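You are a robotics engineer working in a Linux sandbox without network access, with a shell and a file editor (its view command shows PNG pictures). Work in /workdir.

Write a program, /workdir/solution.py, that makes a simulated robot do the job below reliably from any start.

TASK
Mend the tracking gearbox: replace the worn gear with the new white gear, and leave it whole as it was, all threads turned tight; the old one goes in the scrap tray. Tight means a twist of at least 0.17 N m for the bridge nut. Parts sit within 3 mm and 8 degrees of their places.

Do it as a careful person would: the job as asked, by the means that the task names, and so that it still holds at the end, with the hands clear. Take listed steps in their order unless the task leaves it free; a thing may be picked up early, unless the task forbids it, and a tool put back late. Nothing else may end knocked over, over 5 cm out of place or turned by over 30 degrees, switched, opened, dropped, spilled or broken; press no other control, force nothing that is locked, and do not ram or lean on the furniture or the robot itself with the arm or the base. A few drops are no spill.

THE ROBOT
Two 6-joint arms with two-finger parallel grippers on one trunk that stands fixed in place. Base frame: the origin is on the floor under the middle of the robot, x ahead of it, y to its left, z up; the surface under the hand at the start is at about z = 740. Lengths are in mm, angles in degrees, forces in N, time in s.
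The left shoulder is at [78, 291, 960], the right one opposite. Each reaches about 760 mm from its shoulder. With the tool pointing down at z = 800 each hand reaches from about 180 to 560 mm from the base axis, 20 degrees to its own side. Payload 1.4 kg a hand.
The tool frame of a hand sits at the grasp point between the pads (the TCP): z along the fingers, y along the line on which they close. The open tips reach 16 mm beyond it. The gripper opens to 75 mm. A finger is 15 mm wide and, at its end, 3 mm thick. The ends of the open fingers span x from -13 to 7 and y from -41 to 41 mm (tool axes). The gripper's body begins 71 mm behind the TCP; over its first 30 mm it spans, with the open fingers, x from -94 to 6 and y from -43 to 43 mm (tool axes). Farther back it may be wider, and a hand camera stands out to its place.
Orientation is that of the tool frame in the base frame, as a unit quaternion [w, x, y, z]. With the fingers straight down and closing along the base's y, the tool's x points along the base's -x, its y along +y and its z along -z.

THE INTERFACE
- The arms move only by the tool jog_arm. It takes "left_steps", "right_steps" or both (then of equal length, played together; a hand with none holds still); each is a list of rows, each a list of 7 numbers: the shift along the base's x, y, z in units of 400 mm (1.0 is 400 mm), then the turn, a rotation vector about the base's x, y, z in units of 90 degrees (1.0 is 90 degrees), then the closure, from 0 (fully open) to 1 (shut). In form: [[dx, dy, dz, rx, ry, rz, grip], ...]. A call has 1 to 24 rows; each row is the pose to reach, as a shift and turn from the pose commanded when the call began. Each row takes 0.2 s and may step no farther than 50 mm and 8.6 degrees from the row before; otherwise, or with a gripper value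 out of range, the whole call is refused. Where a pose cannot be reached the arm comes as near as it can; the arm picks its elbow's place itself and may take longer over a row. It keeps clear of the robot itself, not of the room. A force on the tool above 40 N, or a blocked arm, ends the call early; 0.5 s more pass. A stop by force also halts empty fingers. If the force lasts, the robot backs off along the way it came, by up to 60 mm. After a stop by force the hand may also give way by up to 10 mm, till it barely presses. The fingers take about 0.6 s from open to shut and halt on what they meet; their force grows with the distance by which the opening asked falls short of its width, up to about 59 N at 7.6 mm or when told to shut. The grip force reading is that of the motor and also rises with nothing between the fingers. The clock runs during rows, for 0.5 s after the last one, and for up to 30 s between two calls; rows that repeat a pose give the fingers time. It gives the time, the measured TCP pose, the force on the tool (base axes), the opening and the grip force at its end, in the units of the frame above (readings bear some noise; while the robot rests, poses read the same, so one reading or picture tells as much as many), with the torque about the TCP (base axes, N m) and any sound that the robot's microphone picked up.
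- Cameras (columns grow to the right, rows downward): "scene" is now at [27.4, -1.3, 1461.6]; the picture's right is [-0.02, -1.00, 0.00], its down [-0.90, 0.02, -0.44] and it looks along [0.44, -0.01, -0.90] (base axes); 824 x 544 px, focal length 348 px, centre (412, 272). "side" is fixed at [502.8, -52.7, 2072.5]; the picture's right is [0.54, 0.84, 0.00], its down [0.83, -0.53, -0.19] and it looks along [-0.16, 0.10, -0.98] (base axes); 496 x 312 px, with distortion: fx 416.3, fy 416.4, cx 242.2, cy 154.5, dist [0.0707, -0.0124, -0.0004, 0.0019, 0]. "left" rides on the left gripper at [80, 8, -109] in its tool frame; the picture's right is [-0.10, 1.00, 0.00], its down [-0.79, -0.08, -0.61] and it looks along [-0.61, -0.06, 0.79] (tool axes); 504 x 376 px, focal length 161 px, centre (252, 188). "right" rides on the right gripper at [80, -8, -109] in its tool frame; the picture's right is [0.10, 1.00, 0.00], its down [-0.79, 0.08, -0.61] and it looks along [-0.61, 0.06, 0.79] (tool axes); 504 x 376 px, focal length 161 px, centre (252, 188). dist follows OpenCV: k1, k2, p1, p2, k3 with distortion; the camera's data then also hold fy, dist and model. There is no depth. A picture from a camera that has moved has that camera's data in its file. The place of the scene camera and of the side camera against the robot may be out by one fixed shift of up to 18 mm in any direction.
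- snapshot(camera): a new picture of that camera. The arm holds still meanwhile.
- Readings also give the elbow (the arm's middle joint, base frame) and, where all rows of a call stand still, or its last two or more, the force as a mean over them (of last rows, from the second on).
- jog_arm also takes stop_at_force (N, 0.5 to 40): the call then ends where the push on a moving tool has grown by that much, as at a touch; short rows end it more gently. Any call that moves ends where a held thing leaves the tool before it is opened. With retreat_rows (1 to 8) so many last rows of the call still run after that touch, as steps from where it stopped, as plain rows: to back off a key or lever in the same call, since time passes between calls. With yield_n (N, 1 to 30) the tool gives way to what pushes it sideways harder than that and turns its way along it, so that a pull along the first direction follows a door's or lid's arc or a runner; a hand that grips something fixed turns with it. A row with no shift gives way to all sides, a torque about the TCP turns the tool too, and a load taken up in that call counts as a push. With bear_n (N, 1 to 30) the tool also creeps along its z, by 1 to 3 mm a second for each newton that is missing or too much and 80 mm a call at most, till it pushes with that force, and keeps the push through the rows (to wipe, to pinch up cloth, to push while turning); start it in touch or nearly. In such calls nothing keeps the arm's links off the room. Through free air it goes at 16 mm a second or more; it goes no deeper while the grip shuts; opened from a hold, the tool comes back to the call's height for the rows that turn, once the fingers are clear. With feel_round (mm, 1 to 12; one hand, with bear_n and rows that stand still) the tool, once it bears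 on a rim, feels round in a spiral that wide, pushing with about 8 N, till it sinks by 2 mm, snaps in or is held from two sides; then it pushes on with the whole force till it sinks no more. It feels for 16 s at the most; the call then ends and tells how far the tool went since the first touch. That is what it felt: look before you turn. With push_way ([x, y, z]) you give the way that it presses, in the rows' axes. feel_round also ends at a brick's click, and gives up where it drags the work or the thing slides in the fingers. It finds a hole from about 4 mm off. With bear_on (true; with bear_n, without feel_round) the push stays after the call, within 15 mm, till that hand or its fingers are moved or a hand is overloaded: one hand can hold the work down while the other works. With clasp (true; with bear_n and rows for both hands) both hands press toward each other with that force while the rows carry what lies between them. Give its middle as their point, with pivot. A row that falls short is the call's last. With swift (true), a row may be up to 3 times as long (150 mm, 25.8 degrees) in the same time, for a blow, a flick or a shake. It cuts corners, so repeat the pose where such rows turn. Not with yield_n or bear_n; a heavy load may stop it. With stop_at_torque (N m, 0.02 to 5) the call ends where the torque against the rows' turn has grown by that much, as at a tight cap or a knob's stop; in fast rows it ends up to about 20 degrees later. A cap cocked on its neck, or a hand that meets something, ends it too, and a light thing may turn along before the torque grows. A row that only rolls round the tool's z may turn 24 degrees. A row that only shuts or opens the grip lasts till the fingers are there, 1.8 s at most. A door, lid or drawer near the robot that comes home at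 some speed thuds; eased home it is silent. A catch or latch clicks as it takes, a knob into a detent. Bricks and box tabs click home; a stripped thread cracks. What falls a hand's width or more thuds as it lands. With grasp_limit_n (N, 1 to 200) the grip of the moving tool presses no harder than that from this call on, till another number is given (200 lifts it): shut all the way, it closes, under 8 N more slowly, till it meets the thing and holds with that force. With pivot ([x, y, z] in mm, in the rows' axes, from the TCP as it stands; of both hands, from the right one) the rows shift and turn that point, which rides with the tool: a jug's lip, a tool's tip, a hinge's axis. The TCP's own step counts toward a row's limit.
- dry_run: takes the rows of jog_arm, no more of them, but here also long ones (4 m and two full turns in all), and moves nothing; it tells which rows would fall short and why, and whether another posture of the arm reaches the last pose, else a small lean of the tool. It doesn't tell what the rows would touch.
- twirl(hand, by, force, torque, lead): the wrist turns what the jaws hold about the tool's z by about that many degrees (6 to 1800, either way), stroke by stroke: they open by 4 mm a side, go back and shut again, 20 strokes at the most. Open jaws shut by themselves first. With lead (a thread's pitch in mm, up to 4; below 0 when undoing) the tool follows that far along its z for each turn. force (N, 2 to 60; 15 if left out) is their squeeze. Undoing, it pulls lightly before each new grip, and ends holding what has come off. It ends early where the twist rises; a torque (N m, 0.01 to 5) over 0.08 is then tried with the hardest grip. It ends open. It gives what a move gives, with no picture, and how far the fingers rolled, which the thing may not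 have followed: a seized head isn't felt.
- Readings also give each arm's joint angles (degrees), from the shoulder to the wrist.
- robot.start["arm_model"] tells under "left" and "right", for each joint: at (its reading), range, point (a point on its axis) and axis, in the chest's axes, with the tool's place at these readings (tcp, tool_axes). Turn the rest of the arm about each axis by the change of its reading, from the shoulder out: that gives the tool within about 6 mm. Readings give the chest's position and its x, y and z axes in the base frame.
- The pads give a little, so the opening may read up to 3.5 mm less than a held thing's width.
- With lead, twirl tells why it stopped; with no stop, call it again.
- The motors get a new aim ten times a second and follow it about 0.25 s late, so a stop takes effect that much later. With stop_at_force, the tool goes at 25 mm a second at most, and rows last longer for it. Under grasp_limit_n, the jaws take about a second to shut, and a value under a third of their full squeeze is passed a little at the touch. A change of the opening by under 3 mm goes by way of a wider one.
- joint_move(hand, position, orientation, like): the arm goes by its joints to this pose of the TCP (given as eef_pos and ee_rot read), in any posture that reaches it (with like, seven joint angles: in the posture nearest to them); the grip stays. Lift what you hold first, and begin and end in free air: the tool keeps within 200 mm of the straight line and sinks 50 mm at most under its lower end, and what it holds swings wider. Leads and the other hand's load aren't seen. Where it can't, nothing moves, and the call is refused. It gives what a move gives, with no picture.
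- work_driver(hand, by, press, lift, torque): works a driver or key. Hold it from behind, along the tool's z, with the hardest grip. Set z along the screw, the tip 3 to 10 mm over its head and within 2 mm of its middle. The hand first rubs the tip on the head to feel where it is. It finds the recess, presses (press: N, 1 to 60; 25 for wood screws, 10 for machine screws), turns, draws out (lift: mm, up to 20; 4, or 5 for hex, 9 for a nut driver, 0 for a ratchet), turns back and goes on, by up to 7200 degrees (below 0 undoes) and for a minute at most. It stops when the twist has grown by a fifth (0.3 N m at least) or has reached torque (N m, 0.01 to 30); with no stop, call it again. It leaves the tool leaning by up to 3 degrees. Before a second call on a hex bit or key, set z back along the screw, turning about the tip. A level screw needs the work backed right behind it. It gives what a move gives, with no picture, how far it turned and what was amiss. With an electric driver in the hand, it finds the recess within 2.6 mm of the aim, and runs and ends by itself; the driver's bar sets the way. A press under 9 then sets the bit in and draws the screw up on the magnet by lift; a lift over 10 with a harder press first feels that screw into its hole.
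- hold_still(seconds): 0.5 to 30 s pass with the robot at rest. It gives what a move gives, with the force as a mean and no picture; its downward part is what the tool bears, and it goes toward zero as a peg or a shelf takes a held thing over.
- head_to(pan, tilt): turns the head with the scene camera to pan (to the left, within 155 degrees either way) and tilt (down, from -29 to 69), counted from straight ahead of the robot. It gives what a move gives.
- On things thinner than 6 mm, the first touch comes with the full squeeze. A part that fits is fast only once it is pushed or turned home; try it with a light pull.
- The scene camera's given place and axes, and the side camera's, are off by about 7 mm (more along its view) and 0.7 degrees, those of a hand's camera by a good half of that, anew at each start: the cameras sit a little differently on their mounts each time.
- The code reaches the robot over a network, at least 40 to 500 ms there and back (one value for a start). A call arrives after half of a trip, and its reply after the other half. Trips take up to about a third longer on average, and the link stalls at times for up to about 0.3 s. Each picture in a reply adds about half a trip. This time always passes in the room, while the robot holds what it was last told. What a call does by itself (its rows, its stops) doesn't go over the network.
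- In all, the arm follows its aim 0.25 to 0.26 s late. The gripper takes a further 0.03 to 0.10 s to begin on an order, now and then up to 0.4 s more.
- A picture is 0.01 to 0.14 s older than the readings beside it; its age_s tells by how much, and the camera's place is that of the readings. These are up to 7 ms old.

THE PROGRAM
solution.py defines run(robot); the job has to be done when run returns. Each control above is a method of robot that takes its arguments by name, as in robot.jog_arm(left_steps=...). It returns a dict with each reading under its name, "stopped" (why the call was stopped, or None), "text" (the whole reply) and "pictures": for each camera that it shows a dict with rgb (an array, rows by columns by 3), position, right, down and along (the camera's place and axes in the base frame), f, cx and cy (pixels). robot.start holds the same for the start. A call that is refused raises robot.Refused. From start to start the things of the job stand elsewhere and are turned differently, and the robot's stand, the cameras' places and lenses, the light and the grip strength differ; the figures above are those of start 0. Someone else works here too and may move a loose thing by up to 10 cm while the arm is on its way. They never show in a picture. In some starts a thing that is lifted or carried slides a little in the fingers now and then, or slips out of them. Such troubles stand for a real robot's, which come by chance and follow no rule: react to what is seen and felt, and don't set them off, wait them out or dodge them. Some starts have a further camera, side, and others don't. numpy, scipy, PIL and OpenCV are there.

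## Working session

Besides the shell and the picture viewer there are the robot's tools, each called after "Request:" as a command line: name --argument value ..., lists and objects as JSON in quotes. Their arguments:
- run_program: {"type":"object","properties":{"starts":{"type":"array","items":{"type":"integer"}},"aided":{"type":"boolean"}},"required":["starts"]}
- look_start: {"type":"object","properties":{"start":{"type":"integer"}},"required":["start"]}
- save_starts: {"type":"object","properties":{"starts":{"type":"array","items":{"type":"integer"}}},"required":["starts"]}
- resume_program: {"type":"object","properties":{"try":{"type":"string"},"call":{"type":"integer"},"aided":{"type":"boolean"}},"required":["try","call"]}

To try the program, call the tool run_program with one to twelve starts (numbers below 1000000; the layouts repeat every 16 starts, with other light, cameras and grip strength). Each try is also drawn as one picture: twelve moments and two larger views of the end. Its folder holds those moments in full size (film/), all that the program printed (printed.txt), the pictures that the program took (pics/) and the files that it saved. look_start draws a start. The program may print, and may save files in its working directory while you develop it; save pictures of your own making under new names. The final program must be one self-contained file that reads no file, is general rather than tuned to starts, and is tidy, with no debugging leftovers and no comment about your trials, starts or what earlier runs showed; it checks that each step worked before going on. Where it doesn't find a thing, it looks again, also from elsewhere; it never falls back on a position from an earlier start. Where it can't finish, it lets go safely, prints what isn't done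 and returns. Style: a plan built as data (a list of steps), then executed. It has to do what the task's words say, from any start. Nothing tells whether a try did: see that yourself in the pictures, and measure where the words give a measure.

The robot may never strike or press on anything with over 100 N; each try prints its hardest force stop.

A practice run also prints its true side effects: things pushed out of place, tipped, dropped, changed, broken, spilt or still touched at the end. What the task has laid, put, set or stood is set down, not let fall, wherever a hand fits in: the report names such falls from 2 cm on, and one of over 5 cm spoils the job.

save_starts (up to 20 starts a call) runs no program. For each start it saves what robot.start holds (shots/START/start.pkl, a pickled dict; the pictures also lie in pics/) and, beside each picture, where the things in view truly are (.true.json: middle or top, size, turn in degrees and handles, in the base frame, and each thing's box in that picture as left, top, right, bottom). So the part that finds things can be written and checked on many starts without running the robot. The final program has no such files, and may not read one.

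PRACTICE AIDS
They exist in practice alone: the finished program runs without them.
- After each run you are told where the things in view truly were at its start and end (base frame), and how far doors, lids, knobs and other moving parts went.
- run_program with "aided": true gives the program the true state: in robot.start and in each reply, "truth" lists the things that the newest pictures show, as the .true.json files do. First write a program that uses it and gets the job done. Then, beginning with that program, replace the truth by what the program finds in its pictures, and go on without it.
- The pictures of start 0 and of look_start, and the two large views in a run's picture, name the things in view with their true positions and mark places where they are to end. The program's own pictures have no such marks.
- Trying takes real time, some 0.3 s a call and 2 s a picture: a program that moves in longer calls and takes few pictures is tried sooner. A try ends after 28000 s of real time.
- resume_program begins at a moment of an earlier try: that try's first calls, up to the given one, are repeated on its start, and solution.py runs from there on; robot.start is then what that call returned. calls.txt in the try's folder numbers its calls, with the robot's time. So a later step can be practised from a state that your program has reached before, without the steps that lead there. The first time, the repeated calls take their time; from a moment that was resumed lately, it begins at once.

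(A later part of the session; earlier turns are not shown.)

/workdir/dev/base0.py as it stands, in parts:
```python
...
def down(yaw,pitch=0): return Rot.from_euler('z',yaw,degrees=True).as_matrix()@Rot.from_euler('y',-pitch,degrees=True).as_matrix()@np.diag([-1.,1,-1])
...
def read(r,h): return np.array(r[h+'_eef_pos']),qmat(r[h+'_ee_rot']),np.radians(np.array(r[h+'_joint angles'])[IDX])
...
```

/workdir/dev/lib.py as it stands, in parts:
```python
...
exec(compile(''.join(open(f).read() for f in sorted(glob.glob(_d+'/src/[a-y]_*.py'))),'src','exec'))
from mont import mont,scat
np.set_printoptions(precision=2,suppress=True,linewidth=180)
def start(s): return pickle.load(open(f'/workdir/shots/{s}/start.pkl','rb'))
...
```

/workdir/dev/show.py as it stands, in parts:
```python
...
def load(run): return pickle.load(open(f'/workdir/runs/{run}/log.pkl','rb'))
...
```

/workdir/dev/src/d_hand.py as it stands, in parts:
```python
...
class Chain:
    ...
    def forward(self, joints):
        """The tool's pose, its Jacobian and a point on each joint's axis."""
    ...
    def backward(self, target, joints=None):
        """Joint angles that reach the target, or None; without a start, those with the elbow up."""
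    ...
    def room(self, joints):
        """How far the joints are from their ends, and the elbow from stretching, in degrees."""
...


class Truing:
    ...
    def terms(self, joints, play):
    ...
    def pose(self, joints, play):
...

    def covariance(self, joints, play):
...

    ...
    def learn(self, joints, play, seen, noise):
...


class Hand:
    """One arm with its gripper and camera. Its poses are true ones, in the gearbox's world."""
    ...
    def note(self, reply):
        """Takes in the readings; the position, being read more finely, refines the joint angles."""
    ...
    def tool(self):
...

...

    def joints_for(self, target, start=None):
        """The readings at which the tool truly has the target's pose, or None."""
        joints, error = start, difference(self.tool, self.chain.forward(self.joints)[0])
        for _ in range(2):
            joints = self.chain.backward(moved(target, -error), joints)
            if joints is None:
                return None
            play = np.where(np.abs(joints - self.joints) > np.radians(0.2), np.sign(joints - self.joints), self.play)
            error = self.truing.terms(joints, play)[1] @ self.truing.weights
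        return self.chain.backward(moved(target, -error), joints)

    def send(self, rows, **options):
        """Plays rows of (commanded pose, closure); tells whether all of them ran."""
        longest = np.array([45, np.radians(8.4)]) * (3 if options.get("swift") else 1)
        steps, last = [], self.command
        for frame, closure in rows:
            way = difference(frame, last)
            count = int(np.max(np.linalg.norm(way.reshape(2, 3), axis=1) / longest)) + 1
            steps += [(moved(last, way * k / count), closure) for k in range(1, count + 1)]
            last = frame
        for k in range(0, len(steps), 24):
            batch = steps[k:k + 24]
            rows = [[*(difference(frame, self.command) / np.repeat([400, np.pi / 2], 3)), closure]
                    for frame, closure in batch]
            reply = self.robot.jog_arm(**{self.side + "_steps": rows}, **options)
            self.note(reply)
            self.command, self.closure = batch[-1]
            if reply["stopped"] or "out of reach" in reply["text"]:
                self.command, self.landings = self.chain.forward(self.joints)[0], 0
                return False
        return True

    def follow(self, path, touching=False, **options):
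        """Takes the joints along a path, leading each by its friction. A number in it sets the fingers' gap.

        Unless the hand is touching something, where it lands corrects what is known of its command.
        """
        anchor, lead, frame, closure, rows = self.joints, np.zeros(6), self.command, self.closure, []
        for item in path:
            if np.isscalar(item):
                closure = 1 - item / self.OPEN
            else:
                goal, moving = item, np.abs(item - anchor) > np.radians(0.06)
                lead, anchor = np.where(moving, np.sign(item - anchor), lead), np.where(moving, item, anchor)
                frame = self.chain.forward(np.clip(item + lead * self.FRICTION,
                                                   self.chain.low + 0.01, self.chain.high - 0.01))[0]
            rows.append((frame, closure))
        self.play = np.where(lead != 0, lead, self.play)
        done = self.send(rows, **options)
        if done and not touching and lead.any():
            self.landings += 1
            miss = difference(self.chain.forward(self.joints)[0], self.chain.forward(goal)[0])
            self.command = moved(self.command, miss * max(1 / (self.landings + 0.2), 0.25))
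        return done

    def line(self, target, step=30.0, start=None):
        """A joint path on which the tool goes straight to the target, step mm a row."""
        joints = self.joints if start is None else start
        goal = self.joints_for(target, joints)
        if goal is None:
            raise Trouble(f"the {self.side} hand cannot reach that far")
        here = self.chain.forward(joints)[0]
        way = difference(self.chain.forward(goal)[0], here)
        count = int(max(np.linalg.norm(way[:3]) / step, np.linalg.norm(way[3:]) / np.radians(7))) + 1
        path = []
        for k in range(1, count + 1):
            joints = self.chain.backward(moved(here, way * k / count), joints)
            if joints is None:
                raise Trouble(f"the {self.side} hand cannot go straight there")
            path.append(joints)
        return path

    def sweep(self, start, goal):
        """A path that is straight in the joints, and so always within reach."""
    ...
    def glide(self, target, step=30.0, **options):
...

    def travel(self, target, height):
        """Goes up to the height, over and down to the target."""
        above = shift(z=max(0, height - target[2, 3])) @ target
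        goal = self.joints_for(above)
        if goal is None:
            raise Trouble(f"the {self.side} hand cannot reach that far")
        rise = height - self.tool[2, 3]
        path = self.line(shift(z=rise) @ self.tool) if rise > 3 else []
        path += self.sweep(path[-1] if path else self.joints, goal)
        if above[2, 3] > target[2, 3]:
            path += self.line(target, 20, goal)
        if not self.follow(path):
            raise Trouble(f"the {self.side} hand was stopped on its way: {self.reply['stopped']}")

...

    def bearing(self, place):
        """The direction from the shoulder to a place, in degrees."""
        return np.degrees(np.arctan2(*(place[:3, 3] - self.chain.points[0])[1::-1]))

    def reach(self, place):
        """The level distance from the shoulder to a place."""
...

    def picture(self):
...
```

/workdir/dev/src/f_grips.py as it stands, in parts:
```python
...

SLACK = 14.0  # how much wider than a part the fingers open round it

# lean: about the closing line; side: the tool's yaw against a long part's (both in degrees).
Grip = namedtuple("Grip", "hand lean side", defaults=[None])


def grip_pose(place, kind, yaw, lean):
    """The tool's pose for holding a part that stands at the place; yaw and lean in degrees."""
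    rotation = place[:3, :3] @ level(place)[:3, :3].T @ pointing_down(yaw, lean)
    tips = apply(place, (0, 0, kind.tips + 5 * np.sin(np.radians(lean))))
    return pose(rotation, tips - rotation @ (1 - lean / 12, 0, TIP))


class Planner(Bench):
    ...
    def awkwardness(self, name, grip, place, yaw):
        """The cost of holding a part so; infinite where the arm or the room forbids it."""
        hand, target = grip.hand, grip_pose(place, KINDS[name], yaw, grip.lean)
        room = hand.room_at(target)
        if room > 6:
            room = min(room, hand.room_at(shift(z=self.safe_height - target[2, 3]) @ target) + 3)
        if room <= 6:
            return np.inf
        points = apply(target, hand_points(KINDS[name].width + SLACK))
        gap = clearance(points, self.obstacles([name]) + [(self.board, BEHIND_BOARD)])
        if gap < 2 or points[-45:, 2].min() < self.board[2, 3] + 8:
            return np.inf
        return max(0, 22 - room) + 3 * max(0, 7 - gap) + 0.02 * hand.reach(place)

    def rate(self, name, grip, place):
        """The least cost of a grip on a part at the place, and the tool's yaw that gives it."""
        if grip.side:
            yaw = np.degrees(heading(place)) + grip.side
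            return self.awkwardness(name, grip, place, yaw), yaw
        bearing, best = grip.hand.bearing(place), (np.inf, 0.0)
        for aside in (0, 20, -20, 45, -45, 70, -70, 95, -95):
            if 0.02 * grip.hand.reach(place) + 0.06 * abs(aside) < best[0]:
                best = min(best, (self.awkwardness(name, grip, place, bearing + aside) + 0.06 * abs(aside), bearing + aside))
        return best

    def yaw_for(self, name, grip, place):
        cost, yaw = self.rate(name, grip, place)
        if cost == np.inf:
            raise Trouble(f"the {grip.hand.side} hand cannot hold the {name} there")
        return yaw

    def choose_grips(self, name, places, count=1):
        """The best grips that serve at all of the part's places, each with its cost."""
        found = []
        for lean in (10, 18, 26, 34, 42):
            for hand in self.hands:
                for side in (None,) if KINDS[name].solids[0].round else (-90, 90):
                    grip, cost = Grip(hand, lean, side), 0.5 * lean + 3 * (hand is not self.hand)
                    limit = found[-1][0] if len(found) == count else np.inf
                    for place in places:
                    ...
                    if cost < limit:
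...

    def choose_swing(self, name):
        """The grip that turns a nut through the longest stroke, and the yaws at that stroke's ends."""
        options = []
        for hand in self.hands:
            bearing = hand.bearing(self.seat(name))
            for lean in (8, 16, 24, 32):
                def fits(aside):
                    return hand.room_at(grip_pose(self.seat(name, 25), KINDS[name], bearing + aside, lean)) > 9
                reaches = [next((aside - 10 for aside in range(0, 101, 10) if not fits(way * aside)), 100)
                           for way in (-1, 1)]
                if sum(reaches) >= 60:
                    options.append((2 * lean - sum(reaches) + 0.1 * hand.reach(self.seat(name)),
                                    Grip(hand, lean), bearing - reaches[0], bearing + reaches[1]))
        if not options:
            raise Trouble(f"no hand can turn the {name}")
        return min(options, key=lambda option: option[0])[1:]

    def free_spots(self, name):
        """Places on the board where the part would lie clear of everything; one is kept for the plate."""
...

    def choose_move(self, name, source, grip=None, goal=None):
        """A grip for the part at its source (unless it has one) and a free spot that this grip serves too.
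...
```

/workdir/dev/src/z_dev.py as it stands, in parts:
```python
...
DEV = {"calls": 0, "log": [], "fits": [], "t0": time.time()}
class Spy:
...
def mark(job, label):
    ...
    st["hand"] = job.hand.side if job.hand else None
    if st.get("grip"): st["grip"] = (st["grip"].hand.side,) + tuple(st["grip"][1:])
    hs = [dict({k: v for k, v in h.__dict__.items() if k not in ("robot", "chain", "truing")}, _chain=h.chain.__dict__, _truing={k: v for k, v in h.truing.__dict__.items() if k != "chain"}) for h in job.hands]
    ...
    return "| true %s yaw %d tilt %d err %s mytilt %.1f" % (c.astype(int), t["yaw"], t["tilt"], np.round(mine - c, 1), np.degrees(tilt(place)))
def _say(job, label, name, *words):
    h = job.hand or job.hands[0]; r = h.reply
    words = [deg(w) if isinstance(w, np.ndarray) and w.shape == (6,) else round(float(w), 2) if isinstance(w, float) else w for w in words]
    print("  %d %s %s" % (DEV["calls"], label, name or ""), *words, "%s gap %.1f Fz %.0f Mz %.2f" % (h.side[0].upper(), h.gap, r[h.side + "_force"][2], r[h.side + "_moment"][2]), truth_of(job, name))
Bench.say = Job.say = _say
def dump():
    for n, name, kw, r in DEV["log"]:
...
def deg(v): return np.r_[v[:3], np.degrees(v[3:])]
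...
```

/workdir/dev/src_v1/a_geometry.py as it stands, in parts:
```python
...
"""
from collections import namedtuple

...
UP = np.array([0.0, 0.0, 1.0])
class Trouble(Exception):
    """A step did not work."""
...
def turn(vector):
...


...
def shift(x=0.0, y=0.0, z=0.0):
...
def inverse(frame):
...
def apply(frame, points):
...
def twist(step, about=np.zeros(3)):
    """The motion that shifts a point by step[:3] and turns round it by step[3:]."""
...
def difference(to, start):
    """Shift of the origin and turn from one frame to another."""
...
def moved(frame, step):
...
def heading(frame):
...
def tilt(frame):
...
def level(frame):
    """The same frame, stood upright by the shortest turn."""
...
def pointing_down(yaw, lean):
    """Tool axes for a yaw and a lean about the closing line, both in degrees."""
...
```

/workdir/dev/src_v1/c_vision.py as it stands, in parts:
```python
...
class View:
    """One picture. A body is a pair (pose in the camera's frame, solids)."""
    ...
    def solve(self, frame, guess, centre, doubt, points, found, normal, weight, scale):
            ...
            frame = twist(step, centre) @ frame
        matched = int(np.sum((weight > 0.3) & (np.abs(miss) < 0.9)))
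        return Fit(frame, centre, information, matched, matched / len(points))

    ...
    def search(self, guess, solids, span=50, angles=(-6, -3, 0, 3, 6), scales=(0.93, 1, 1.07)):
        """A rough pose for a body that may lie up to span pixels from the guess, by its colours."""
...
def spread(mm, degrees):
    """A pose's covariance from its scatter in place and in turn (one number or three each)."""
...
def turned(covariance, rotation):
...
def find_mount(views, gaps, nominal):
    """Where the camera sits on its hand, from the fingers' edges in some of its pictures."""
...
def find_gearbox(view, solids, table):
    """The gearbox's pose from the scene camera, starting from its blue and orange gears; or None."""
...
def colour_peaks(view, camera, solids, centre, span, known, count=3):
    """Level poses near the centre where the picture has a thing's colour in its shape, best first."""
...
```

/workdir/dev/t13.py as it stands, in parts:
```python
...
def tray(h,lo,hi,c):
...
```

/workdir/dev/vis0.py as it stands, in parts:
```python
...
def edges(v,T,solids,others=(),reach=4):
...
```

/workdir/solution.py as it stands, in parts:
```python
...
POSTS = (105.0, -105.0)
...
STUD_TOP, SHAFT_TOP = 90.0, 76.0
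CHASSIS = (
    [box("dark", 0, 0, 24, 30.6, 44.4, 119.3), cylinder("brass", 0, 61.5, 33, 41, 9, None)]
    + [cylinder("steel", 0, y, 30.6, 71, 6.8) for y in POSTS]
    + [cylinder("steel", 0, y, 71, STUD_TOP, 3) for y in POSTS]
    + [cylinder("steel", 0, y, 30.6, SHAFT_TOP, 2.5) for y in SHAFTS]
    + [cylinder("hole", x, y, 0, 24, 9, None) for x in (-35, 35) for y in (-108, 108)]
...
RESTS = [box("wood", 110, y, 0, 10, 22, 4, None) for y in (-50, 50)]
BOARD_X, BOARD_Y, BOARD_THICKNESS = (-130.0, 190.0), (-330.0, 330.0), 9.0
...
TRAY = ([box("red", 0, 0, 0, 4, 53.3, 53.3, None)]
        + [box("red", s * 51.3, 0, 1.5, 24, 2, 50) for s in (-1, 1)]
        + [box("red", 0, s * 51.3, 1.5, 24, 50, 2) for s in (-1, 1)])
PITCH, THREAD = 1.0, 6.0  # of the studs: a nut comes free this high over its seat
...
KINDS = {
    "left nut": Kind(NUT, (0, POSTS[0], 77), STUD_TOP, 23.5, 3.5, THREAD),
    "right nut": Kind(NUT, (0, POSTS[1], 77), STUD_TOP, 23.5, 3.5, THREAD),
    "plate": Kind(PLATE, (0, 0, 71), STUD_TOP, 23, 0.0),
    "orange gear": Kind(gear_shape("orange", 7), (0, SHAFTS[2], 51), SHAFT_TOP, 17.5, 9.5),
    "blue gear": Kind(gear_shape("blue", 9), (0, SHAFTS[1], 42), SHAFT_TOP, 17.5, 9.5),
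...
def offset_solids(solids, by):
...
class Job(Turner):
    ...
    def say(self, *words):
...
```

```bash
cd /workdir/dev; cat > t19.py <<'E'
from looks import *
np.set_printoptions(precision=4)
st0=start(0); 
for s in ('left','right'):
    w=st0[s+'_ee_rot']; T=pose(Rotation.from_quat(list(w[1:])+list(w[:1])).as_matrix(),st0[s+'_eef_pos']); p=st0['pictures'][s]
    print(s,p['position'],p['right'],(inverse(T)@View(p).given)[:3].round(4).tolist())
np.set_printoptions(precision=2)
for run in ['012_start1','012_start3']:
    L=load(run); log=L['log']; last=None; prev=None; k=0
    for i,(n,name,kw,r) in enumerate(log):
        if 'left_joint angles' in r: prev=last; last=r; lkw=kw
        if name=='snapshot' and kw['camera']!='scene' and 100<n<150:
            s=kw['camera']; w=last[s+'_ee_rot']; T=pose(Rotation.from_quat(w[1:]+w[:1]).as_matrix(),last[s+'_eef_pos'])
            d=np.array(r['pictures'][s]['position'])-apply(T,(80,8*(1 if s=='left' else -1),-109.3))
            rows=np.array(lkw[s+'_steps']); 
            print(n,'cam moved',d,'last row step',(rows[-1]-rows[-2])[:3]*400 if len(rows)>1 else rows[-1,:3]*400,'age',r['pictures'][s]['age_s'])
    # idle hand
    for s in('left','right'):
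        for i in range(1,len(log)-2):
            if log[i][1]=='jog_arm' and s+'_steps' in log[i][2]:
                nx=[x for x in log[i+1:i+5] if x[1]=='jog_arm']
                if len(nx)>=2 and all(s+'_steps' not in x[2] for x in nx): print('idle',s,log[i][0],[np.round(np.array(x[3][s+'_eef_pos'])-log[i][3][s+'_eef_pos'],1).tolist() for x in nx])
E
python3 t19.py | cut -c1-300
```

```text
left [ 211.6  168.5 1095.8] [0.1003 0.995  0.0048] [[-0.0982, -0.788, -0.6078, 80.4753], [0.9952, -0.078, -0.0597, 7.6784], [-0.0004, -0.6108, 0.7918, -110.0926]]
right [ 185.4  -73.  1095.7] [-0.099   0.9951  0.001 ] [[0.097, -0.7882, -0.6077, 79.5614], [0.9953, 0.0759, 0.0605, -8.0402], [-0.0016, -0.6107, 0.7919, -109.3793]]
102 cam moved [ 0.76 -0.32  1.24] last row step [ 0.43  0.77 -0.12] age 0.02
106 cam moved [ 1.02 -0.91  0.84] last row step [-0.09  0.07  4.92] age 0.018
108 cam moved [ 0.9  -0.09  0.96] last row step [ -1.14  -2.43 -17.99] age 0.036
112 cam moved [ 0.7  -0.74  0.81] last row step [-0.15  0.13  8.04] age 0.04
115 cam moved [-0.04  0.63  0.24] last row step [ -1.96  -1.31 -21.24] age 0.048
117 cam moved [-0.19  0.03  0.04] last row step [ 0.05  0.06 -7.67] age 0.035
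122 cam moved [-0.16  0.95  0.4 ] last row step [-0.05 -0.08  5.28] age 0.035
124 cam moved [-0.12  0.52  0.13] last row step [ -0.28  -0.11 -18.47] age 0.028
128 cam moved [-0.17  0.5   0.12] last row step [-0.08 -0.1   8.06] age 0.018
130 cam moved [ 0.24  0.48 -0.  ] last row step [ -0.15  -0.03 -13.89] age 0.027
132 cam moved [-0.55  0.63  0.3 ] last row step [-0.19 -0.28 -7.78] age 0.032
137 cam moved [0.04 0.61 0.07] last row step [-0.11 -0.09  5.96] age 0.02
139 cam moved [-0.18  0.7   0.18] last row step [ -0.19   0.1  -16.61] age 0.024
143 cam moved [-0.56  1.22  0.11] last row step [-0.09 -0.06  8.09] age 0.025
145 cam moved [-0.28  0.66  0.08] last row step [ -0.14  -0.01 -18.4 ] age 0.033
147 cam moved [-0.12  0.86  0.06] last row step [-0.24 -0.24 -7.36] age 0.017
idle left 113 [[-1.1, 0.9, -0.5], [-1.2, 0.9, -0.6]]
idle left 328 [[-0.2, 0.1, -0.1], [-0.3, 0.1, -0.2]]
idle right 58 [[-0.2, 0.0, -0.1], [-0.4, -0.1, -0.2]]
idle right 247 [[-0.2, -0.4, 0.0], [-0.2, -0.4, 0.0]]
102 cam moved [0.95 0.51 1.11] last row step [ -2.09   0.22 -12.  ] age 0.056
104 cam moved [0.3  0.44 0.52] last row step [ -3.97   0.69 -11.96] age 0.049
106 cam moved [0.19 0.47 0.98] last row step [  0.6   -0.24 -16.51] age 0.049
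108 cam moved [0.48 0.81 0.53] last row step [ -2.16   0.61 -17.02] age 0.045
110 cam moved [0.17 0.93 0.53] last row step [ 4.94 -0.87 14.13] age 0.04
113 cam moved [0.55 0.76 0.53] last row step [ 0.49 -0.    0.9 ] age 0.035
116 cam moved [0.47 0.36 0.25] last row step [0.37 0.03 0.34] age 0.053
119 cam moved [0.27 1.   0.6 ] last row step [ 0.53 -0.    0.98] age 0.034
122 cam moved [0.64 0.74 0.44] last row step [0.2  0.07 0.18] age 0.049
125 cam moved [0.34 0.71 0.79] last row step [0.2  0.07 0.18] age 0.054
128 cam moved [0.28 1.   0.57] last row step [0.45 0.01 0.87] age 0.029
131 cam moved [-0.06  0.62  0.32] last row step [0.33 0.04 0.31] age 0.037
134 cam moved [-0.11  0.98  0.53] last row step [0.2  0.07 0.18] age 0.045
137 cam moved [0.15 0.89 0.76] last row step [0.45 0.01 0.86] age 0.046
140 cam moved [0.24 0.92 0.62] last row step [0.19 0.07 0.18] age 0.051
144 cam moved [0.86 0.4  0.67] last row step [-0.08  0.05  5.21] age 0.046
146 cam moved [0.57 0.3  0.72] last row step [ -0.38  -0.13 -18.33] age 0.047
idle right 2 [[-0.1, -0.2, -0.9], [-0.2, -0.2, -1.0]]
```

```bash
cd /workdir/dev; rm -rf src_v2; cp -r src src_v2; python3 - <<'E'
import re
def sub(f,a,b):
    s=open(f).read(); assert s.count(a)==1,(f,a,s.count(a)); open(f,'w').write(s.replace(a,b))
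f='src/c_vision.py'
sub(f,"matched = int(np.sum((weight > 0.3) & (np.abs(miss) < 0.9)))","matched = int(np.sum((weight > 0.3) & (np.abs(miss) < 1.5 * np.maximum(1, self.focal / seen[:, 2]))))")
sub(f,"    return best\n\n\n\n\ndef colour","    return best\n\n\ndef colour")
f='src/d_hand.py'
s=open(f).read()
a=s.index('    def joints_for'); b=s.index('    def send')
s=s[:a]+'''    def joints_for(self, target, start):
        """The readings at which the tool, coming from the start, truly has the target's pose; or None."""
        joints, error = start, difference(self.tool, self.chain.forward(self.joints)[0])
        origin = self.joints if start is None else start
        for _ in range(2):
            joints = self.chain.backward(moved(target, -error), joints)
            if joints is None:
                return None
            play = np.where(np.abs(joints - origin) > np.radians(0.2), np.sign(joints - origin), self.play)
            error = self.truing.terms(joints, play)[1] @ self.truing.weights
        return self.chain.backward(moved(target, -error), joints)

    def goal_for(self, target, start):
        joints = self.joints_for(target, start)
        if joints is None:
            raise Trouble(f"the {self.side} hand cannot reach that far")
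        return joints

    def settle(self):
        """Waits until the arm has come to rest."""
        for _ in range(8):
            before = np.array(self.reply[self.side + "_eef_pos"])
            self.note(self.robot.hold_still(seconds=0.5))
            if np.linalg.norm(self.reply[self.side + "_eef_pos"] - before) < 0.35:
                return

'''+s[b:]
s=s.replace('''        if done and not touching and lead.any():
            self.landings += 1
''','''        if done and not touching and lead.any():
            self.settle()
            self.landings += 1
''')
s=s.replace('''        goal = self.joints_for(target, joints)
        if goal is None:
            raise Trouble(f"the {self.side} hand cannot reach that far")
        here = self.chain.forward(joints)[0]
        way = difference(self.chain.forward(goal)[0], here)
''','''        here = self.chain.forward(joints)[0]
        way = difference(self.chain.forward(self.goal_for(target, joints))[0], here)
''')
a=s.index('    def travel'); b=s.index('    def bearing')
s=s[:a]+'''    def rise(self, height, step=10.0):
        """Goes straight up to the height, or as nearly so as the arm can."""
        up = shift(z=height - self.tool[2, 3])
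        if up[2, 3] > 4:
            try:
                self.glide(up @ self.tool, step)
            except Trouble:
                self.send([(up @ self.command, self.closure)])

    def travel(self, target, height):
        """Goes up to the height, over and down to the target."""
        above = shift(z=max(0, height - target[2, 3])) @ target
        goal = self.goal_for(above, None)
        self.rise(height)
        path = self.sweep(self.joints, goal)
        if above[2, 3] > target[2, 3]:
            path += self.line(target, 20, goal)
        if not self.follow(path):
            raise Trouble(f"the {self.side} hand did not get there ({self.reply['stopped'] or 'out of reach'})")

    def miss(self, target):
        """How far the tool is from a pose, in mm; height counts little, yaw as at the plate's ends."""
        return np.linalg.norm(difference(target, self.tool) * (1, 1, 0.4, 0, 0, POSTS[0]))

    def home_in(self, target, tolerance):
        """Comes down onto a pose until it lands within the tolerance.

        Each joint comes from the same side every time, so that its friction acts alike.
        """
        for _ in range(5):
            if self.miss(target) < tolerance:
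                return
            goal = self.goal_for(target, self.joints)
            way = goal - self.goal_for(shift(z=8) @ target, goal)
            start = goal - np.where(way < np.radians(-0.03), -1, 1) * np.maximum(np.abs(way), np.radians(0.4))
            goal = self.goal_for(target, start)
            self.landings = 0
            self.follow([start + (goal - start) * share for share in (0, 0, 0, 0.3, 0.6, 0.85, 1)])
            self.say("home", difference(self.tool, target))

    def path(self, targets):
        """A joint path through poses that lie close together."""
        path = [self.joints]
        for target in targets:
            path.append(self.goal_for(target, path[-1]))
        return path[1:]

    def room_at(self, target):
        """How freely the arm takes this pose, in degrees to its nearest limit."""
        joints = self.chain.backward(target)
        if joints is not None:
            error = self.truing.terms(joints, self.play)[1] @ self.truing.weights
            joints = self.chain.backward(moved(target, -error), joints)
        return -1 if joints is None else self.chain.room(joints)

'''+s[b:]
open(f,'w').write(s)
E
cat > src/e_bench.py <<'E'
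# ---------------------------------------------------------------- knowing what is where

class Bench:
    """What is known of the things on the board, and the looking that keeps it true."""

    def __init__(self, robot):
        self.robot = robot
        self.hands = [Hand(robot, side) for side in ("left", "right")]
        self.table = 740.0
        self.board = self.gearbox = None
        self.scene_error = None  # takes the scene camera's given pose to its true one
        self.seated = {name: 0.0 for name in KINDS if name not in ("white gear", "tray")}  # height over the seat
        self.lying = {}          # poses of the loose things
        self.hand = None         # the working hand, which alone is out over the board
        self.held = None         # name of the part in that hand
        self.hold = None         # its pose in the tool's frame
        self.taken = None        # the same as expected from gripping it
        self.grip = None         # the grip last tried
        self.snags = Counter()   # how often each grip has failed in the present step
        self.trued = set()

    def seat(self, name, height=0.0):
        return self.gearbox @ shift(*KINDS[name].seat) @ shift(z=height)

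    def place(self, name):
        """Where a thing is; None if that is not known."""
        if name in self.seated:
            return self.seat(name, np.clip(self.seated[name], 0, KINDS[name].lands or None))
        return self.hand.tool @ self.hold if name == self.held else self.lying.get(name)

    def assembly(self, without=()):
        """The chassis with the parts that sit on it; the gears, having play, do not lend their edges."""
        solids = CHASSIS + RESTS
        for name in sorted(set(self.seated) - set(without)):
            part = offset_solids(KINDS[name].solids, (inverse(self.gearbox) @ self.place(name))[:3, 3])
            solids = solids + [s._replace(edges=None) if "gear" in name else s for s in part]
        return solids

    def loose(self, without=()):
        return [(place, KINDS[name].solids) for name, place in self.lying.items() if name not in without]

    def obstacles(self, without=()):
        return [(self.gearbox, self.assembly(without))] + self.loose(without)

    def inside_board(self, points):
        """How far inside the board's rim the outermost of the points lies."""
        local = apply(inverse(self.board), np.atleast_2d(points))[:, :2]
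        return min((local - (BOARD_X[0], BOARD_Y[0])).min(), ((BOARD_X[1], BOARD_Y[1]) - local).min())

    def in_tray(self, place):
        return "tray" in self.lying and np.abs((inverse(self.lying["tray"]) @ place)[:2, 3]).max() < 30

    @property
    def safe_height(self):
        return self.board[2, 3] + STUD_TOP + 50

    def unsettle(self, mm=0.6, degrees=0.25):
        """The gearbox stands loose, so each touch may have moved it a little."""
        for hand in self.hands:
            hand.truing.unsettle(mm, degrees)

    # ---- hand pictures

    def look(self, at_gearbox=False):
        """Takes a hand picture; trues the arm on the gearbox and checks the held part in it."""
        view = self.hand.picture()
        if self.held:
            self.check_hold(view)
        if not self.true_up(view, 0.42 if at_gearbox else 0.6) and at_gearbox:
            self.unsettle(4, 1.5)
            if not self.true_up(view, 0.5, wide=True):
                raise Trouble("the gearbox is not where it was")
        return view

    def true_up(self, view, least_share, wide=False):
        """Fits the gearbox to the view, which tells where the working hand truly is."""
        hand = self.hand
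        camera = hand.camera
        back = inverse(camera)
        others = [(back @ place, solids) for place, solids in self.loose()]
        if self.held:
            others.append((inverse(hand.mount) @ self.hold, KINDS[self.held].solids))
        guess, solids, centre = back @ self.gearbox, self.assembly(), inverse(hand.mount)[:3, 3]
        doubt = turned(4 * hand.truing.covariance(hand.joints, hand.play) + spread(1.5, 0.5), back[:3, :3])
        start = view.search(guess, solids) if wide else None
        fit = view.fit(guess, solids, others, centre, doubt, (8, 6, 4, 3, 2.5) if wide else (5, 3, 2.5), start)
        if fit.matched < 60 or fit.share < least_share:
            return False
        seen = self.gearbox @ inverse(fit.frame) @ inverse(hand.mount)
        noise = np.linalg.inv(fit.information / 1.2 ** 2 + np.linalg.inv(spread(100, 30)))
        self.say("true", None, fit.matched, round(fit.share, 2), difference(seen, hand.tool))
        hand.truing.learn(hand.joints, hand.play, seen, turned(noise, camera[:3, :3]) + spread(0.1, 0.05))
        return True

    def fit_part(self, view, camera, name, guess, doubt, reaches=(5, 3, 2.5)):
        """Fits a part near a guessed pose, whose doubt is given in the world's axes.

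        Gives its pose and the share of its edges that were found there.
        """
        back = inverse(camera)
        others = [(back @ place, solids) for place, solids in self.obstacles([name])]
        if self.held not in (None, name):
            others.append((back @ self.place(self.held), KINDS[self.held].solids))
        frame = back @ guess
        fit = view.fit(frame, KINDS[name].solids, others, frame[:3, 3], turned(doubt, back[:3, :3]), reaches)
        return camera @ fit.frame, fit.share * (fit.matched >= 12)

    def check_hold(self, view):
        """Measures how the held part sits between the fingers, where it may also have slid."""
        hand = self.hand
        guess = hand.tool @ self.taken
        (place, share), (slid, slid_share) = (
            self.fit_part(view, hand.camera, self.held, guess, turned(doubt, hand.tool[:3, :3]), reaches)
            for doubt, reaches in ((spread((1.5, 0.25, 0.5), (0.3, 0.6, 0.4)), (5, 3, 2.5)),
                                   (spread((6, 0.25, 4), (0.3, 8, 0.4)), (10, 7, 5, 3, 2.5))))
        self.say("hold", self.held, share, difference(inverse(hand.tool) @ place, self.taken), slid_share, difference(inverse(hand.tool) @ slid, self.taken))
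        if slid_share > max(0.65, share + 0.25):
            self.hold = self.taken = inverse(hand.tool) @ slid
        elif share > 0.5:
            self.hold = inverse(hand.tool) @ place

    def height_on_pin(self, view, camera, name, expected):
        """How high over its seat the view shows a part; None if it does not show there."""
        place, share = self.fit_part(view, camera, name, self.seat(name, expected), spread((0.4, 0.4, 4), 0.3))
        self.say("on pin", name, share, difference(place, self.seat(name)))
        return place[2, 3] - self.seat(name)[2, 3] if share > 0.55 else None

    def fit_lying(self, view, camera, name, guess):
        """Fits a loose thing that lies on the board, the table or the tray, or leans on the board's rim."""
        inside = self.inside_board(guess[:3, 3])
        in_tray = name != "tray" and self.in_tray(guess)
        if -KINDS[name].solids[0].a < inside < 8 and not in_tray:
            return self.fit_part(view, camera, name, guess, spread((6, 6, 3), (12, 12, 8)), (7, 5, 3, 2.5))
        guess = level(guess)
        guess[2, 3] = self.board[2, 3] + (TRAY[0].high if in_tray else -BOARD_THICKNESS if inside < 0 else 0)
        return self.fit_part(view, camera, name, guess, spread((6, 6, 0.7), (0.4, 0.4, 8)), (7, 5, 3, 2.5))

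    def confirm(self, view, camera, name, guess):
        """Takes a loose thing's pose from the view if the thing shows near the guess."""
        place, share = self.fit_lying(view, camera, name, guess)
        if name == "plate":
            other_way = self.fit_lying(view, camera, name, place @ pose(turn(np.pi * UP)))
            place, share = other_way if other_way[1] > share + 0.03 else (place, share)
            self.say("flipped", name, other_way[1])
        found = share > (0.52 if KINDS[name].solids[0].round else 0.8)
        if found:
            self.lying[name] = place
        self.say("confirm", name, found, share)
        return found

    def refind(self, view, camera, name):
        """Looks for a loose thing where it was, else all over the board, else on its pin; tells whether it shows."""
        kind = KINDS[name]
        if name in self.lying and self.confirm(view, camera, name, self.lying[name]):
            return True
        guesses = colour_peaks(view, camera, kind.solids, apply(self.board, (30, 0, 0)), 400,
                               self.obstacles([name, "tray"] if name == "worn gear" else [name]))
        if any(self.inside_board(guess[:3, 3]) > -130 and self.confirm(view, camera, name, guess) for guess in guesses):
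            return True
        if name not in self.lying and kind.seat not in [None] + [KINDS[other].seat for other in self.seated]:
            if self.height_on_pin(view, camera, name, kind.lands) is not None:
                self.seated[name] = kind.lands
        return name in self.seated

    # ---- the scene camera

    def rest(self, hand):
        """Brings a hand back beside the board."""
        height = hand.tool[2, 3] if self.board is None else self.safe_height
        hand.travel(pose(pointing_down(0, 10), (240, 305 * hand.sign, self.table + 240)), height)
        if self.hand is hand and not self.held:
            self.hand = None

    def scene(self):
        return View(self.robot.snapshot(camera="scene")["pictures"]["scene"])

    def survey(self):
        """With both hands out of the way, finds the gearbox, the tray and the new gear."""
        for hand in self.hands:
            self.rest(hand)
        self.gearbox = np.eye(4)
        for head in (None, (0, 54), (15, 60), (-15, 60)):
            if head:
                self.robot.head_to(pan=head[0], tilt=head[1])
            view = self.scene()
            fit = find_gearbox(view, self.assembly(), self.table)
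            if fit:
                break
        else:
            raise Trouble("the gearbox was not found")
        self.board = self.gearbox = level(view.given @ fit.frame)
        self.scene_error = self.gearbox @ inverse(view.given @ fit.frame)
        for hand in self.hands:
            hand.truing.centre = self.gearbox[:3, 3]
        for name in ("tray", "white gear"):
            self.refind(view, self.scene_error @ view.given, name)

    def review(self):
        """Takes the working hand out of the way and finds everything anew with the scene camera."""
        if self.hand:
            self.rest(self.hand)
        view = self.scene()
        camera = self.scene_error @ view.given
        guess, solids = inverse(camera) @ self.gearbox, self.assembly()
        doubt = turned(spread((40, 40, 0.5), (0.2, 0.2, 15)), guess[:3, :3])
        others = [(inverse(camera) @ place, body) for place, body in self.loose()]
        fit = max((view.fit(guess, solids, others, guess[:3, 3], doubt, (5, 4, 3, 2.5, 2), start)
                   for start in (guess, view.search(guess, solids, 60, range(-16, 17, 4), (1,)))),
                  key=lambda fit: fit.matched)
        self.say("review", None, fit.matched, round(fit.share, 2), difference(camera @ fit.frame, self.gearbox))
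        if fit.share > 0.55:
            if np.linalg.norm(difference(camera @ fit.frame, self.gearbox) * (1, 1, 0, 0, 0, POSTS[0])) > 15:
                self.gearbox = level(camera @ fit.frame)
                self.unsettle(4, 1.5)
            else:
                camera = self.gearbox @ inverse(fit.frame)
        for name in reversed(KINDS):
            if name not in self.seated and name != self.held:
                self.refind(view, camera, name)

    # ---- looking from elsewhere

    def hover(self, ahead, aside, height, yaw, lean):
        """Takes the working hand over a point of the board, or as near to it as the arm goes freely."""
        hand = self.hand
        target = pose(pointing_down(yaw * hand.sign, lean), apply(self.gearbox, (ahead, aside * hand.sign, height)))
        for _ in range(40):
            if hand.room_at(target) < 10:
                outward = target[:2, 3] - hand.chain.points[0, :2]
                target[:2, 3] += 0.06 * outward * (330 / np.linalg.norm(outward) - 1)
        hand.travel(target, target[2, 3])

    def call_up(self, hand):
        """Makes this the working hand; the first time, it learns its camera and its arm."""
        if self.hand not in (None, hand):
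            self.rest(self.hand)
        self.hand = hand
        if hand.side in self.trued:
            return
        seen = 0
        for ahead, aside, yaw, lean in ((-10, 50, -10, 12), (-30, 40, -55, 25), (-20, 80, 25, 20)):
            self.hover(ahead, aside, 150, yaw, lean)
            view = hand.picture()
            if not seen:
                hand.mount = find_mount([view], [hand.gap], hand.mount)[0]
            seen += self.true_up(view, 0.55, wide=True)
        if seen < 2:
            raise Trouble(f"the {hand.side} hand's camera did not find the gearbox")
        self.trued.add(hand.side)

    def locate(self, name):
        """Where a thing is; if that is not known, the hand cameras search the board for it."""
        for hand in [self.hand] if self.held else self.hands[::-1]:
            for ahead, aside in ((-40, 200), (90, 200), (90, 30), (-60, 30)):
                if self.place(name) is None:
                    self.call_up(hand)
                    self.hover(ahead, aside, 190, 0, 25)
                    view = self.look()
                    self.refind(view, hand.camera, name)
        if self.place(name) is None:
            raise Trouble(f"the {name} was not found")
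        return self.place(name)


E
sed -i 's/^from collections import namedtuple/from collections import Counter, namedtuple/' src/a_geometry.py
python3 - <<'E'
def sub(f,a,b):
    s=open(f).read(); assert s.count(a)==1,(f,a,s.count(a)); open(f,'w').write(s.replace(a,b))
f='/workdir/dev/src/f_grips.py'
sub(f,"SLACK = 14.0  # how much wider than a part the fingers open round it\n","SLACK = 14.0   # how much wider than a part the fingers open round it\nTRUNK = 135.0  # how far the hand must keep from the robot's own axis\n")
sub(f,"kind.tips + 5 * np.sin(np.radians(lean))))","kind.tips + 5 * abs(np.sin(np.radians(lean)))))")
sub(f,"        if gap < 2 or points[-45:, 2].min() < self.board[2, 3] + 8:\n",
"        if gap < 2 or points[-45:, 2].min() < self.board[2, 3] + 8 or np.hypot(*points.T[:2]).min() < TRUNK:\n")
sub(f,"        for lean in (10, 18, 26, 34, 42):\n","        for lean in (10, 18, 2, 26, -6, 34, 42):\n")
sub(f,"""                    grip, cost = Grip(hand, lean, side), 0.5 * lean + 3 * (hand is not self.hand)
""","""                    grip = Grip(hand, lean, side)
                    cost = 0.5 * abs(lean - 10) + 3 * (hand is not self.hand) + 8 * self.snags[grip]
""")
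s=open(f).read()
a=s.index('    def choose_swing'); b=s.index('    def free_spots')
s=s[:a]+'''    def choose_swing(self, name):
        """The grip that turns a nut through the longest stroke, and the yaws at that stroke's ends."""
        options, place = [], self.seat(name, THREAD)
        for hand in self.hands:
            bearing = hand.bearing(place)
            for lean in (8, 16, 24, 32):
                def fits(aside):
                    return hand.room_at(grip_pose(shift(z=10) @ place, KINDS[name], bearing + aside, lean)) > 10
                left, right = (next((aside - 10 for aside in range(0, 101, 10) if not fits(way * aside)), 100)
                               for way in (1, -1))
                swing = Swing(Grip(hand, lean), bearing - right, bearing + (left - right) / 2, bearing + left)
                if left + right >= 70 and self.awkwardness(name, swing.grip, place, swing.middle) < np.inf:
                    options.append((2 * lean - left - right + 0.1 * hand.reach(place), swing))
        if not options:
            raise Trouble(f"no hand can turn the {name}")
        return min(options, key=lambda option: option[0])[1]

'''+s[b:]
s=s.replace('''Grip = namedtuple("Grip", "hand lean side", defaults=[None])
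''','''Grip = namedtuple("Grip", "hand lean side", defaults=[None])
# How a nut is turned: the grip and the tool's yaws (degrees) at the ends and the middle of a stroke.
Swing = namedtuple("Swing", "grip low middle high")
''').replace('"""The grip that turns a nut through the longest stroke, and the yaws at that stroke\'s ends."""','"""The swing that turns a nut through the longest stroke."""')
open(f,'w').write(s)
E
cat > src/g_job.py <<'E'
# ---------------------------------------------------------------- moving the parts

class Mover(Planner):
    """Picks parts up, sets them down and slides them onto their pins."""

    def holding_at(self, place, yaw):
        """The tool's pose that brings the held part to the place; a round part is turned to suit the yaw."""
        target = place @ inverse(self.hold)
        if KINDS[self.held].solids[0].round:
            target = twist(np.r_[0, 0, 0, (np.radians(yaw) - heading(target)) * UP], place[:3, 3]) @ target
        return target

    def height_over(self, place):
        """How high the held part's foot is over a place."""
        return self.place(self.held)[2, 3] - place[2, 3]

    def has_between_fingers(self, name):
        return abs(self.hand.gap - KINDS[name].width) < 4

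    def check_grip(self, name):
        if not self.has_between_fingers(name):
            raise Trouble(f"the {name} is not between the fingers")

    def watch(self, name, view, allowed):
        """Checks in a hand picture that a loose thing lies within so many mm of where it did."""
        before, main = self.lying[name], KINDS[name].solids[0]
        if not self.refind(view, self.hand.camera, name):
            del self.lying[name]
            raise Trouble(f"the {name} is not where it was")
        change = difference(self.lying[name], before) * (1, 1, 1, 0, 0, 0 if main.round else main.b / 2)
        if np.linalg.norm(change) > allowed:
            raise Trouble(f"the {name} has been moved")

    def reach_for(self, name, grip, yaw):
        """Brings the open fingers round a part, looking on the way."""
        hand, kind, self.grip = grip.hand, KINDS[name], grip
        self.call_up(hand)
        hand.closure = 1 - (kind.width + SLACK) / hand.OPEN
        hand.travel(shift(z=36) @ grip_pose(self.place(name), kind, yaw, grip.lean), self.safe_height)
        for stage in range(4):
            view = self.look(name in self.seated)
            if name in self.lying:
                self.watch(name, view, 6 if stage else 15)
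            target = grip_pose(self.place(name), kind, yaw, grip.lean)
            self.say("reach", name, difference(target, hand.tool))
            if not stage:
                hand.glide(target, 9)
            elif hand.miss(target) < 1 + 0.6 * stage:
                return
            hand.home_in(target, 1.2)
        raise Trouble(f"the fingers do not get round the {name}")

    def take_hold(self, name, grip):
        """Notes that the shut fingers hold a part, which they have centred and squared."""
        self.check_grip(name)
        hold = inverse(self.hand.tool) @ self.place(name)
        hold[1, 3] = 0
        for axis in (2, 1) if grip.side else (2,):
            hold = moved(hold, np.r_[0, 0, 0, np.cross(hold[:3, axis], hold[:3, axis] * (1, 0, 1))])
        self.held, self.hold, self.taken = name, hold, hold
        self.seated.pop(name, None)
        self.lying.pop(name, None)

    def grope(self, target, radius, phase):
        """Circles the held part round the target in a widening spiral, rocking it a little about its pin."""
        centre = (target @ self.hold)[:3, 3]
        rock = 0.3 / POSTS[0] if self.grip.side else 0.02
        radii, angles = np.r_[np.linspace(0.5, radius, 22), 0, 0], phase + np.arange(24) * 2 * np.pi / 7.3
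        steps = radii[:, None] * np.c_[np.cos(angles), np.sin(angles), np.zeros((24, 3)), rock * np.sin(1.45 * angles)]
        self.hand.follow(self.hand.path(twist(step, centre) @ target for step in steps), touching=True)

    def slide(self, stages):
        """Slides the held part straight along its pin, groping lightly where it sticks.

        Each stage is a height over the seat and how near it must come; tells whether it got through all.
        """
        hand, name = self.hand, self.held
        seated = shift(z=-self.height_over(self.seat(name))) @ hand.tool
        for height, slack in stages:
            for attempt in range(3):
                hand.glide(shift(z=height) @ seated, 4, touching=True)
                self.unsettle()
                self.check_grip(name)
                reached = self.height_over(self.seat(name))
                self.say("slide", name, height, reached, difference(hand.tool, shift(z=height) @ seated))
                if abs(height - reached) < slack:
                    break
                if attempt == 2:
                    return False
                self.grope(shift(z=reached + 2.5 * np.sign(height - reached)) @ seated, 2 + attempt, 2.4 * attempt)
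        return True

    def lift(self):
        """Lifts the held part straight up, clear of everything."""
        self.hand.rise(self.safe_height, 6)
        self.check_grip(self.held)
        self.look()

    def pick(self, name, grip):
        kind, seated = KINDS[name], name in self.seated
        self.reach_for(name, grip, self.yaw_for(name, grip, self.place(name)))
        self.hand.follow([0.0])
        self.take_hold(name, grip)
        if seated:
            foot, clear = self.height_over(self.seat(name)), kind.pin - kind.seat[2] + 4
            if not self.slide((height, 6) for height in np.linspace(foot, clear, int(clear / 20) + 2)[1:]):
                raise Trouble(f"the {name} sticks on its pin")
        self.lift()

    def let_go(self):
        """Opens the fingers and draws them up."""
        hand = self.hand
        hand.follow([hand.joints, min(hand.gap + SLACK, hand.OPEN)], touching=True)
        self.held = None
        hand.rise(self.safe_height)

    def put_down(self, spot):
        """Sets the held part down on the spot, lets go, and checks that it lies there."""
        hand, name = self.hand, self.held
        yaw = self.yaw_for(name, self.grip, spot)
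        hand.travel(self.holding_at(shift(z=30) @ spot, yaw), self.safe_height)
        self.look()
        hand.glide(self.holding_at(shift(z=-2.5) @ spot, yaw), 6, touching=True)
        self.check_grip(name)
        self.say("down", name, self.height_over(spot))
        if self.height_over(spot) > 9:
            raise Trouble(f"something is in the way of the {name}")
        self.lying[name] = shift(z=-self.height_over(spot)) @ level(self.place(name))
        self.let_go()
        self.watch(name, self.look(), np.inf)

    def park(self):
        """Lays the held part on a free spot of the board."""
        self.put_down(self.choose_move(self.held, level(self.place(self.held)), self.grip)[1])

    def fetch(self, name, goal):
        """Picks a part up so that it can go to the goal; one that lies askew or awkwardly is laid elsewhere first."""
        place = self.locate(name)
        grips = self.choose_grips(name, [place, goal]) if tilt(place) < np.radians(6) else []
        if not grips:
            grip, spot = self.choose_move(name, place, goal=goal)
            self.pick(name, grip)
            self.put_down(spot)
            grips = self.choose_grips(name, [self.place(name), goal])
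        if not grips:
            raise Trouble(f"no hand can take the {name} to its place")
        self.pick(name, grips[0][1])

    def lower_onto_pin(self):
        """Aims the held part over its pin and slides it down; each time it does not go on, aims a little aside."""
        hand, name, kind = self.hand, self.held, KINDS[self.held]
        yaw, top = self.yaw_for(name, self.grip, self.seat(name)), kind.pin - kind.seat[2]
        depths = np.linspace(top - 7, kind.lands - 3, int((top - kind.lands) / 18) + 2)
        stages = [(top - 7, 3.5)] + [(height, 6) for height in depths[1:]]
        hand.travel(self.holding_at(self.seat(name, top + 16), yaw), self.safe_height)
        self.look(True)
        for attempt in range(8):
            aside = shift(*np.sqrt(max(attempt - 1, 0)) * np.array([np.cos(2.4 * attempt), np.sin(2.4 * attempt)]))
            hand.glide(aside @ self.holding_at(self.seat(name, top + 4), yaw), 4)
            self.look(True)
            hand.home_in(aside @ self.holding_at(self.seat(name, top + 3), yaw), 0.6)
            self.say("aimed", name)
            if self.slide(stages):
                return
            wrong = self.height_over(self.seat(name, top))
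            if abs(wrong) < 6:  # it rests on the pin's top, which tells how it truly sits in the fingers
                self.hold = self.taken = inverse(hand.tool) @ shift(z=-wrong) @ self.place(name)
            hand.glide(shift(z=10 - self.height_over(self.seat(name, top))) @ hand.tool, 4)
        raise Trouble(f"the {name} does not go onto its pin")


class Turner(Mover):
    """Turns the nuts, stroke by stroke. Yaws are in degrees; a falling yaw screws a nut down."""
    TIGHT = 0.17  # N m
    MARGIN = 0.13  # added to that for the thread's friction and the noise of the reading

    def yaw_on(self, name):
        """The tool's yaw, counted without a break across the whole stroke."""
        bearing = self.hand.bearing(self.seat(name))
        return bearing + (np.degrees(heading(self.hand.tool)) - bearing + 180) % 360 - 180

    def circle(self, name, to, step=24.0, pitch=0.0, press=0.0):
        """A joint path round a nut from the present yaw to another, following a thread of that pitch."""
        now = self.yaw_on(name)
        yaws = np.linspace(now, to, int(abs(to - now) / step) + 2)
        heights = np.clip(self.seated[name] + pitch * (yaws - now) / 360, 0, THREAD) - press * (yaws != now)
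        return self.hand.path(grip_pose(self.seat(name, height), KINDS[name], yaw, self.grip.lean)
                              for yaw, height in zip(yaws, heights))

    def swing_to(self, name, to):
        """Opens the fingers and takes them round the nut to a yaw; the picture checks the count of its turns."""
        hand = self.hand
        hand.follow([hand.joints, KINDS[name].width + SLACK] + self.circle(name, to), swift=True)
        counted = np.clip(self.seated[name], 0, THREAD)
        seen = self.height_on_pin(self.look(True), hand.camera, name, counted)
        if seen is not None and abs(seen - counted) > 2:
            self.seated[name] = np.clip(seen, 0, THREAD)

    def get_round(self, name):
        """Brings the open fingers round a nut; gives the swing that turns it."""
        self.call_up(self.choose_swing(name).grip.hand)
        swing = self.choose_swing(name)
        self.reach_for(name, swing.grip, swing.middle)
        return swing

    def stroke(self, name, to, step=24.0, press=0.0, **options):
        """Shuts the fingers on a nut and turns it to a yaw; tells whether nothing stopped it."""
        before, path = self.yaw_on(name), self.circle(name, to, step, PITCH, press)
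        done = self.hand.follow([path[0], 0.0] + path[1:], touching=True, swift=step > 8, **options)
        self.seated[name] += PITCH * (self.yaw_on(name) - before) / 360
        self.unsettle()
        self.say("stroke", name, self.seated[name], done)
        self.check_grip(name)
        return done

    def comes_off(self, name):
        """Pulls lightly on the gripped nut and keeps it if it follows; else goes back down."""
        hand, before, height = self.hand, self.hand.tool, self.seated[name]
        self.take_hold(name, self.grip)
        hand.glide(shift(z=11) @ before, 4, touching=True)
        self.say("pull", name, hand.tool[2, 3] - before[2, 3])
        if hand.tool[2, 3] - before[2, 3] < 5.5:
            hand.glide(before, 4, touching=True)
            self.held, self.seated[name] = None, height
        return self.held is not None

    def tighten(self, name, middle):
        """Turns a nut on in small steps; tells whether it came to resist hard enough.

        The joints' friction is measured first, with the fingers open. Where the nut has long
        been down, the fingers must be slipping on it, and a smaller margin has to do.
        """
        hand, place, torques = self.hand, self.place(name), []
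        needed = self.TIGHT + self.MARGIN * (1 if self.seated[name] > -PITCH else 0.4)

        def torque_at(yaw):
            hand.follow(hand.path([grip_pose(place, KINDS[name], yaw, self.grip.lean)]) * 6, touching=True)
            self.say("torque", name, yaw - middle, self.yaw_on(name) - middle)
            return hand.torque
        self.swing_to(name, middle + 28)
        friction = np.mean([torque_at(middle + 24), torque_at(middle + 20)])
        hand.follow([0.0])
        self.unsettle()
        for aside in range(16, -30, -4):
            torques.append(torque_at(middle + aside) - friction)
            self.seated[name] -= PITCH * 4 / 360
            if len(torques) > 1 and np.mean(torques[-2:]) > needed:
                return True
        return False


# ---------------------------------------------------------------- the steps of the plan

class Job(Turner):
    """Each step goes on from whatever state an earlier attempt has left, and checks its result."""
    MOST_TURNS = THREAD / PITCH + 5

    def unscrew(self, name):
        """Undoes a nut and lifts it off its stud."""
        if name != self.held:
            self.locate(name)
        if name not in self.seated:
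            return
        swing = self.get_round(name)
        self.swing_to(name, swing.high)
        for _ in range(int(self.MOST_TURNS * 360 / (swing.high - swing.low))):
            self.swing_to(name, swing.low)
            last = self.seated[name] + PITCH * (swing.middle - swing.low) / 360 > THREAD + 0.15 * PITCH
            self.stroke(name, swing.middle if last else swing.high)
            if last and self.comes_off(name):
                return self.lift()
        raise Trouble(f"the {name} does not come off")

    def take_off(self, name):
        """Lays a part of the gearbox on the board."""
        if name != self.held:
            self.locate(name)
        if name in self.seated and KINDS[name].lands:
            self.unscrew(name)
        if name in self.seated:
            grip, spot = self.choose_move(name, self.place(name))
            self.pick(name, grip)
            self.put_down(spot)
        elif name == self.held:
            self.park()

    def scrap(self, name):
        """Lays a part in the scrap tray."""
        def floor():
            return self.locate("tray") @ shift(z=TRAY[0].high)
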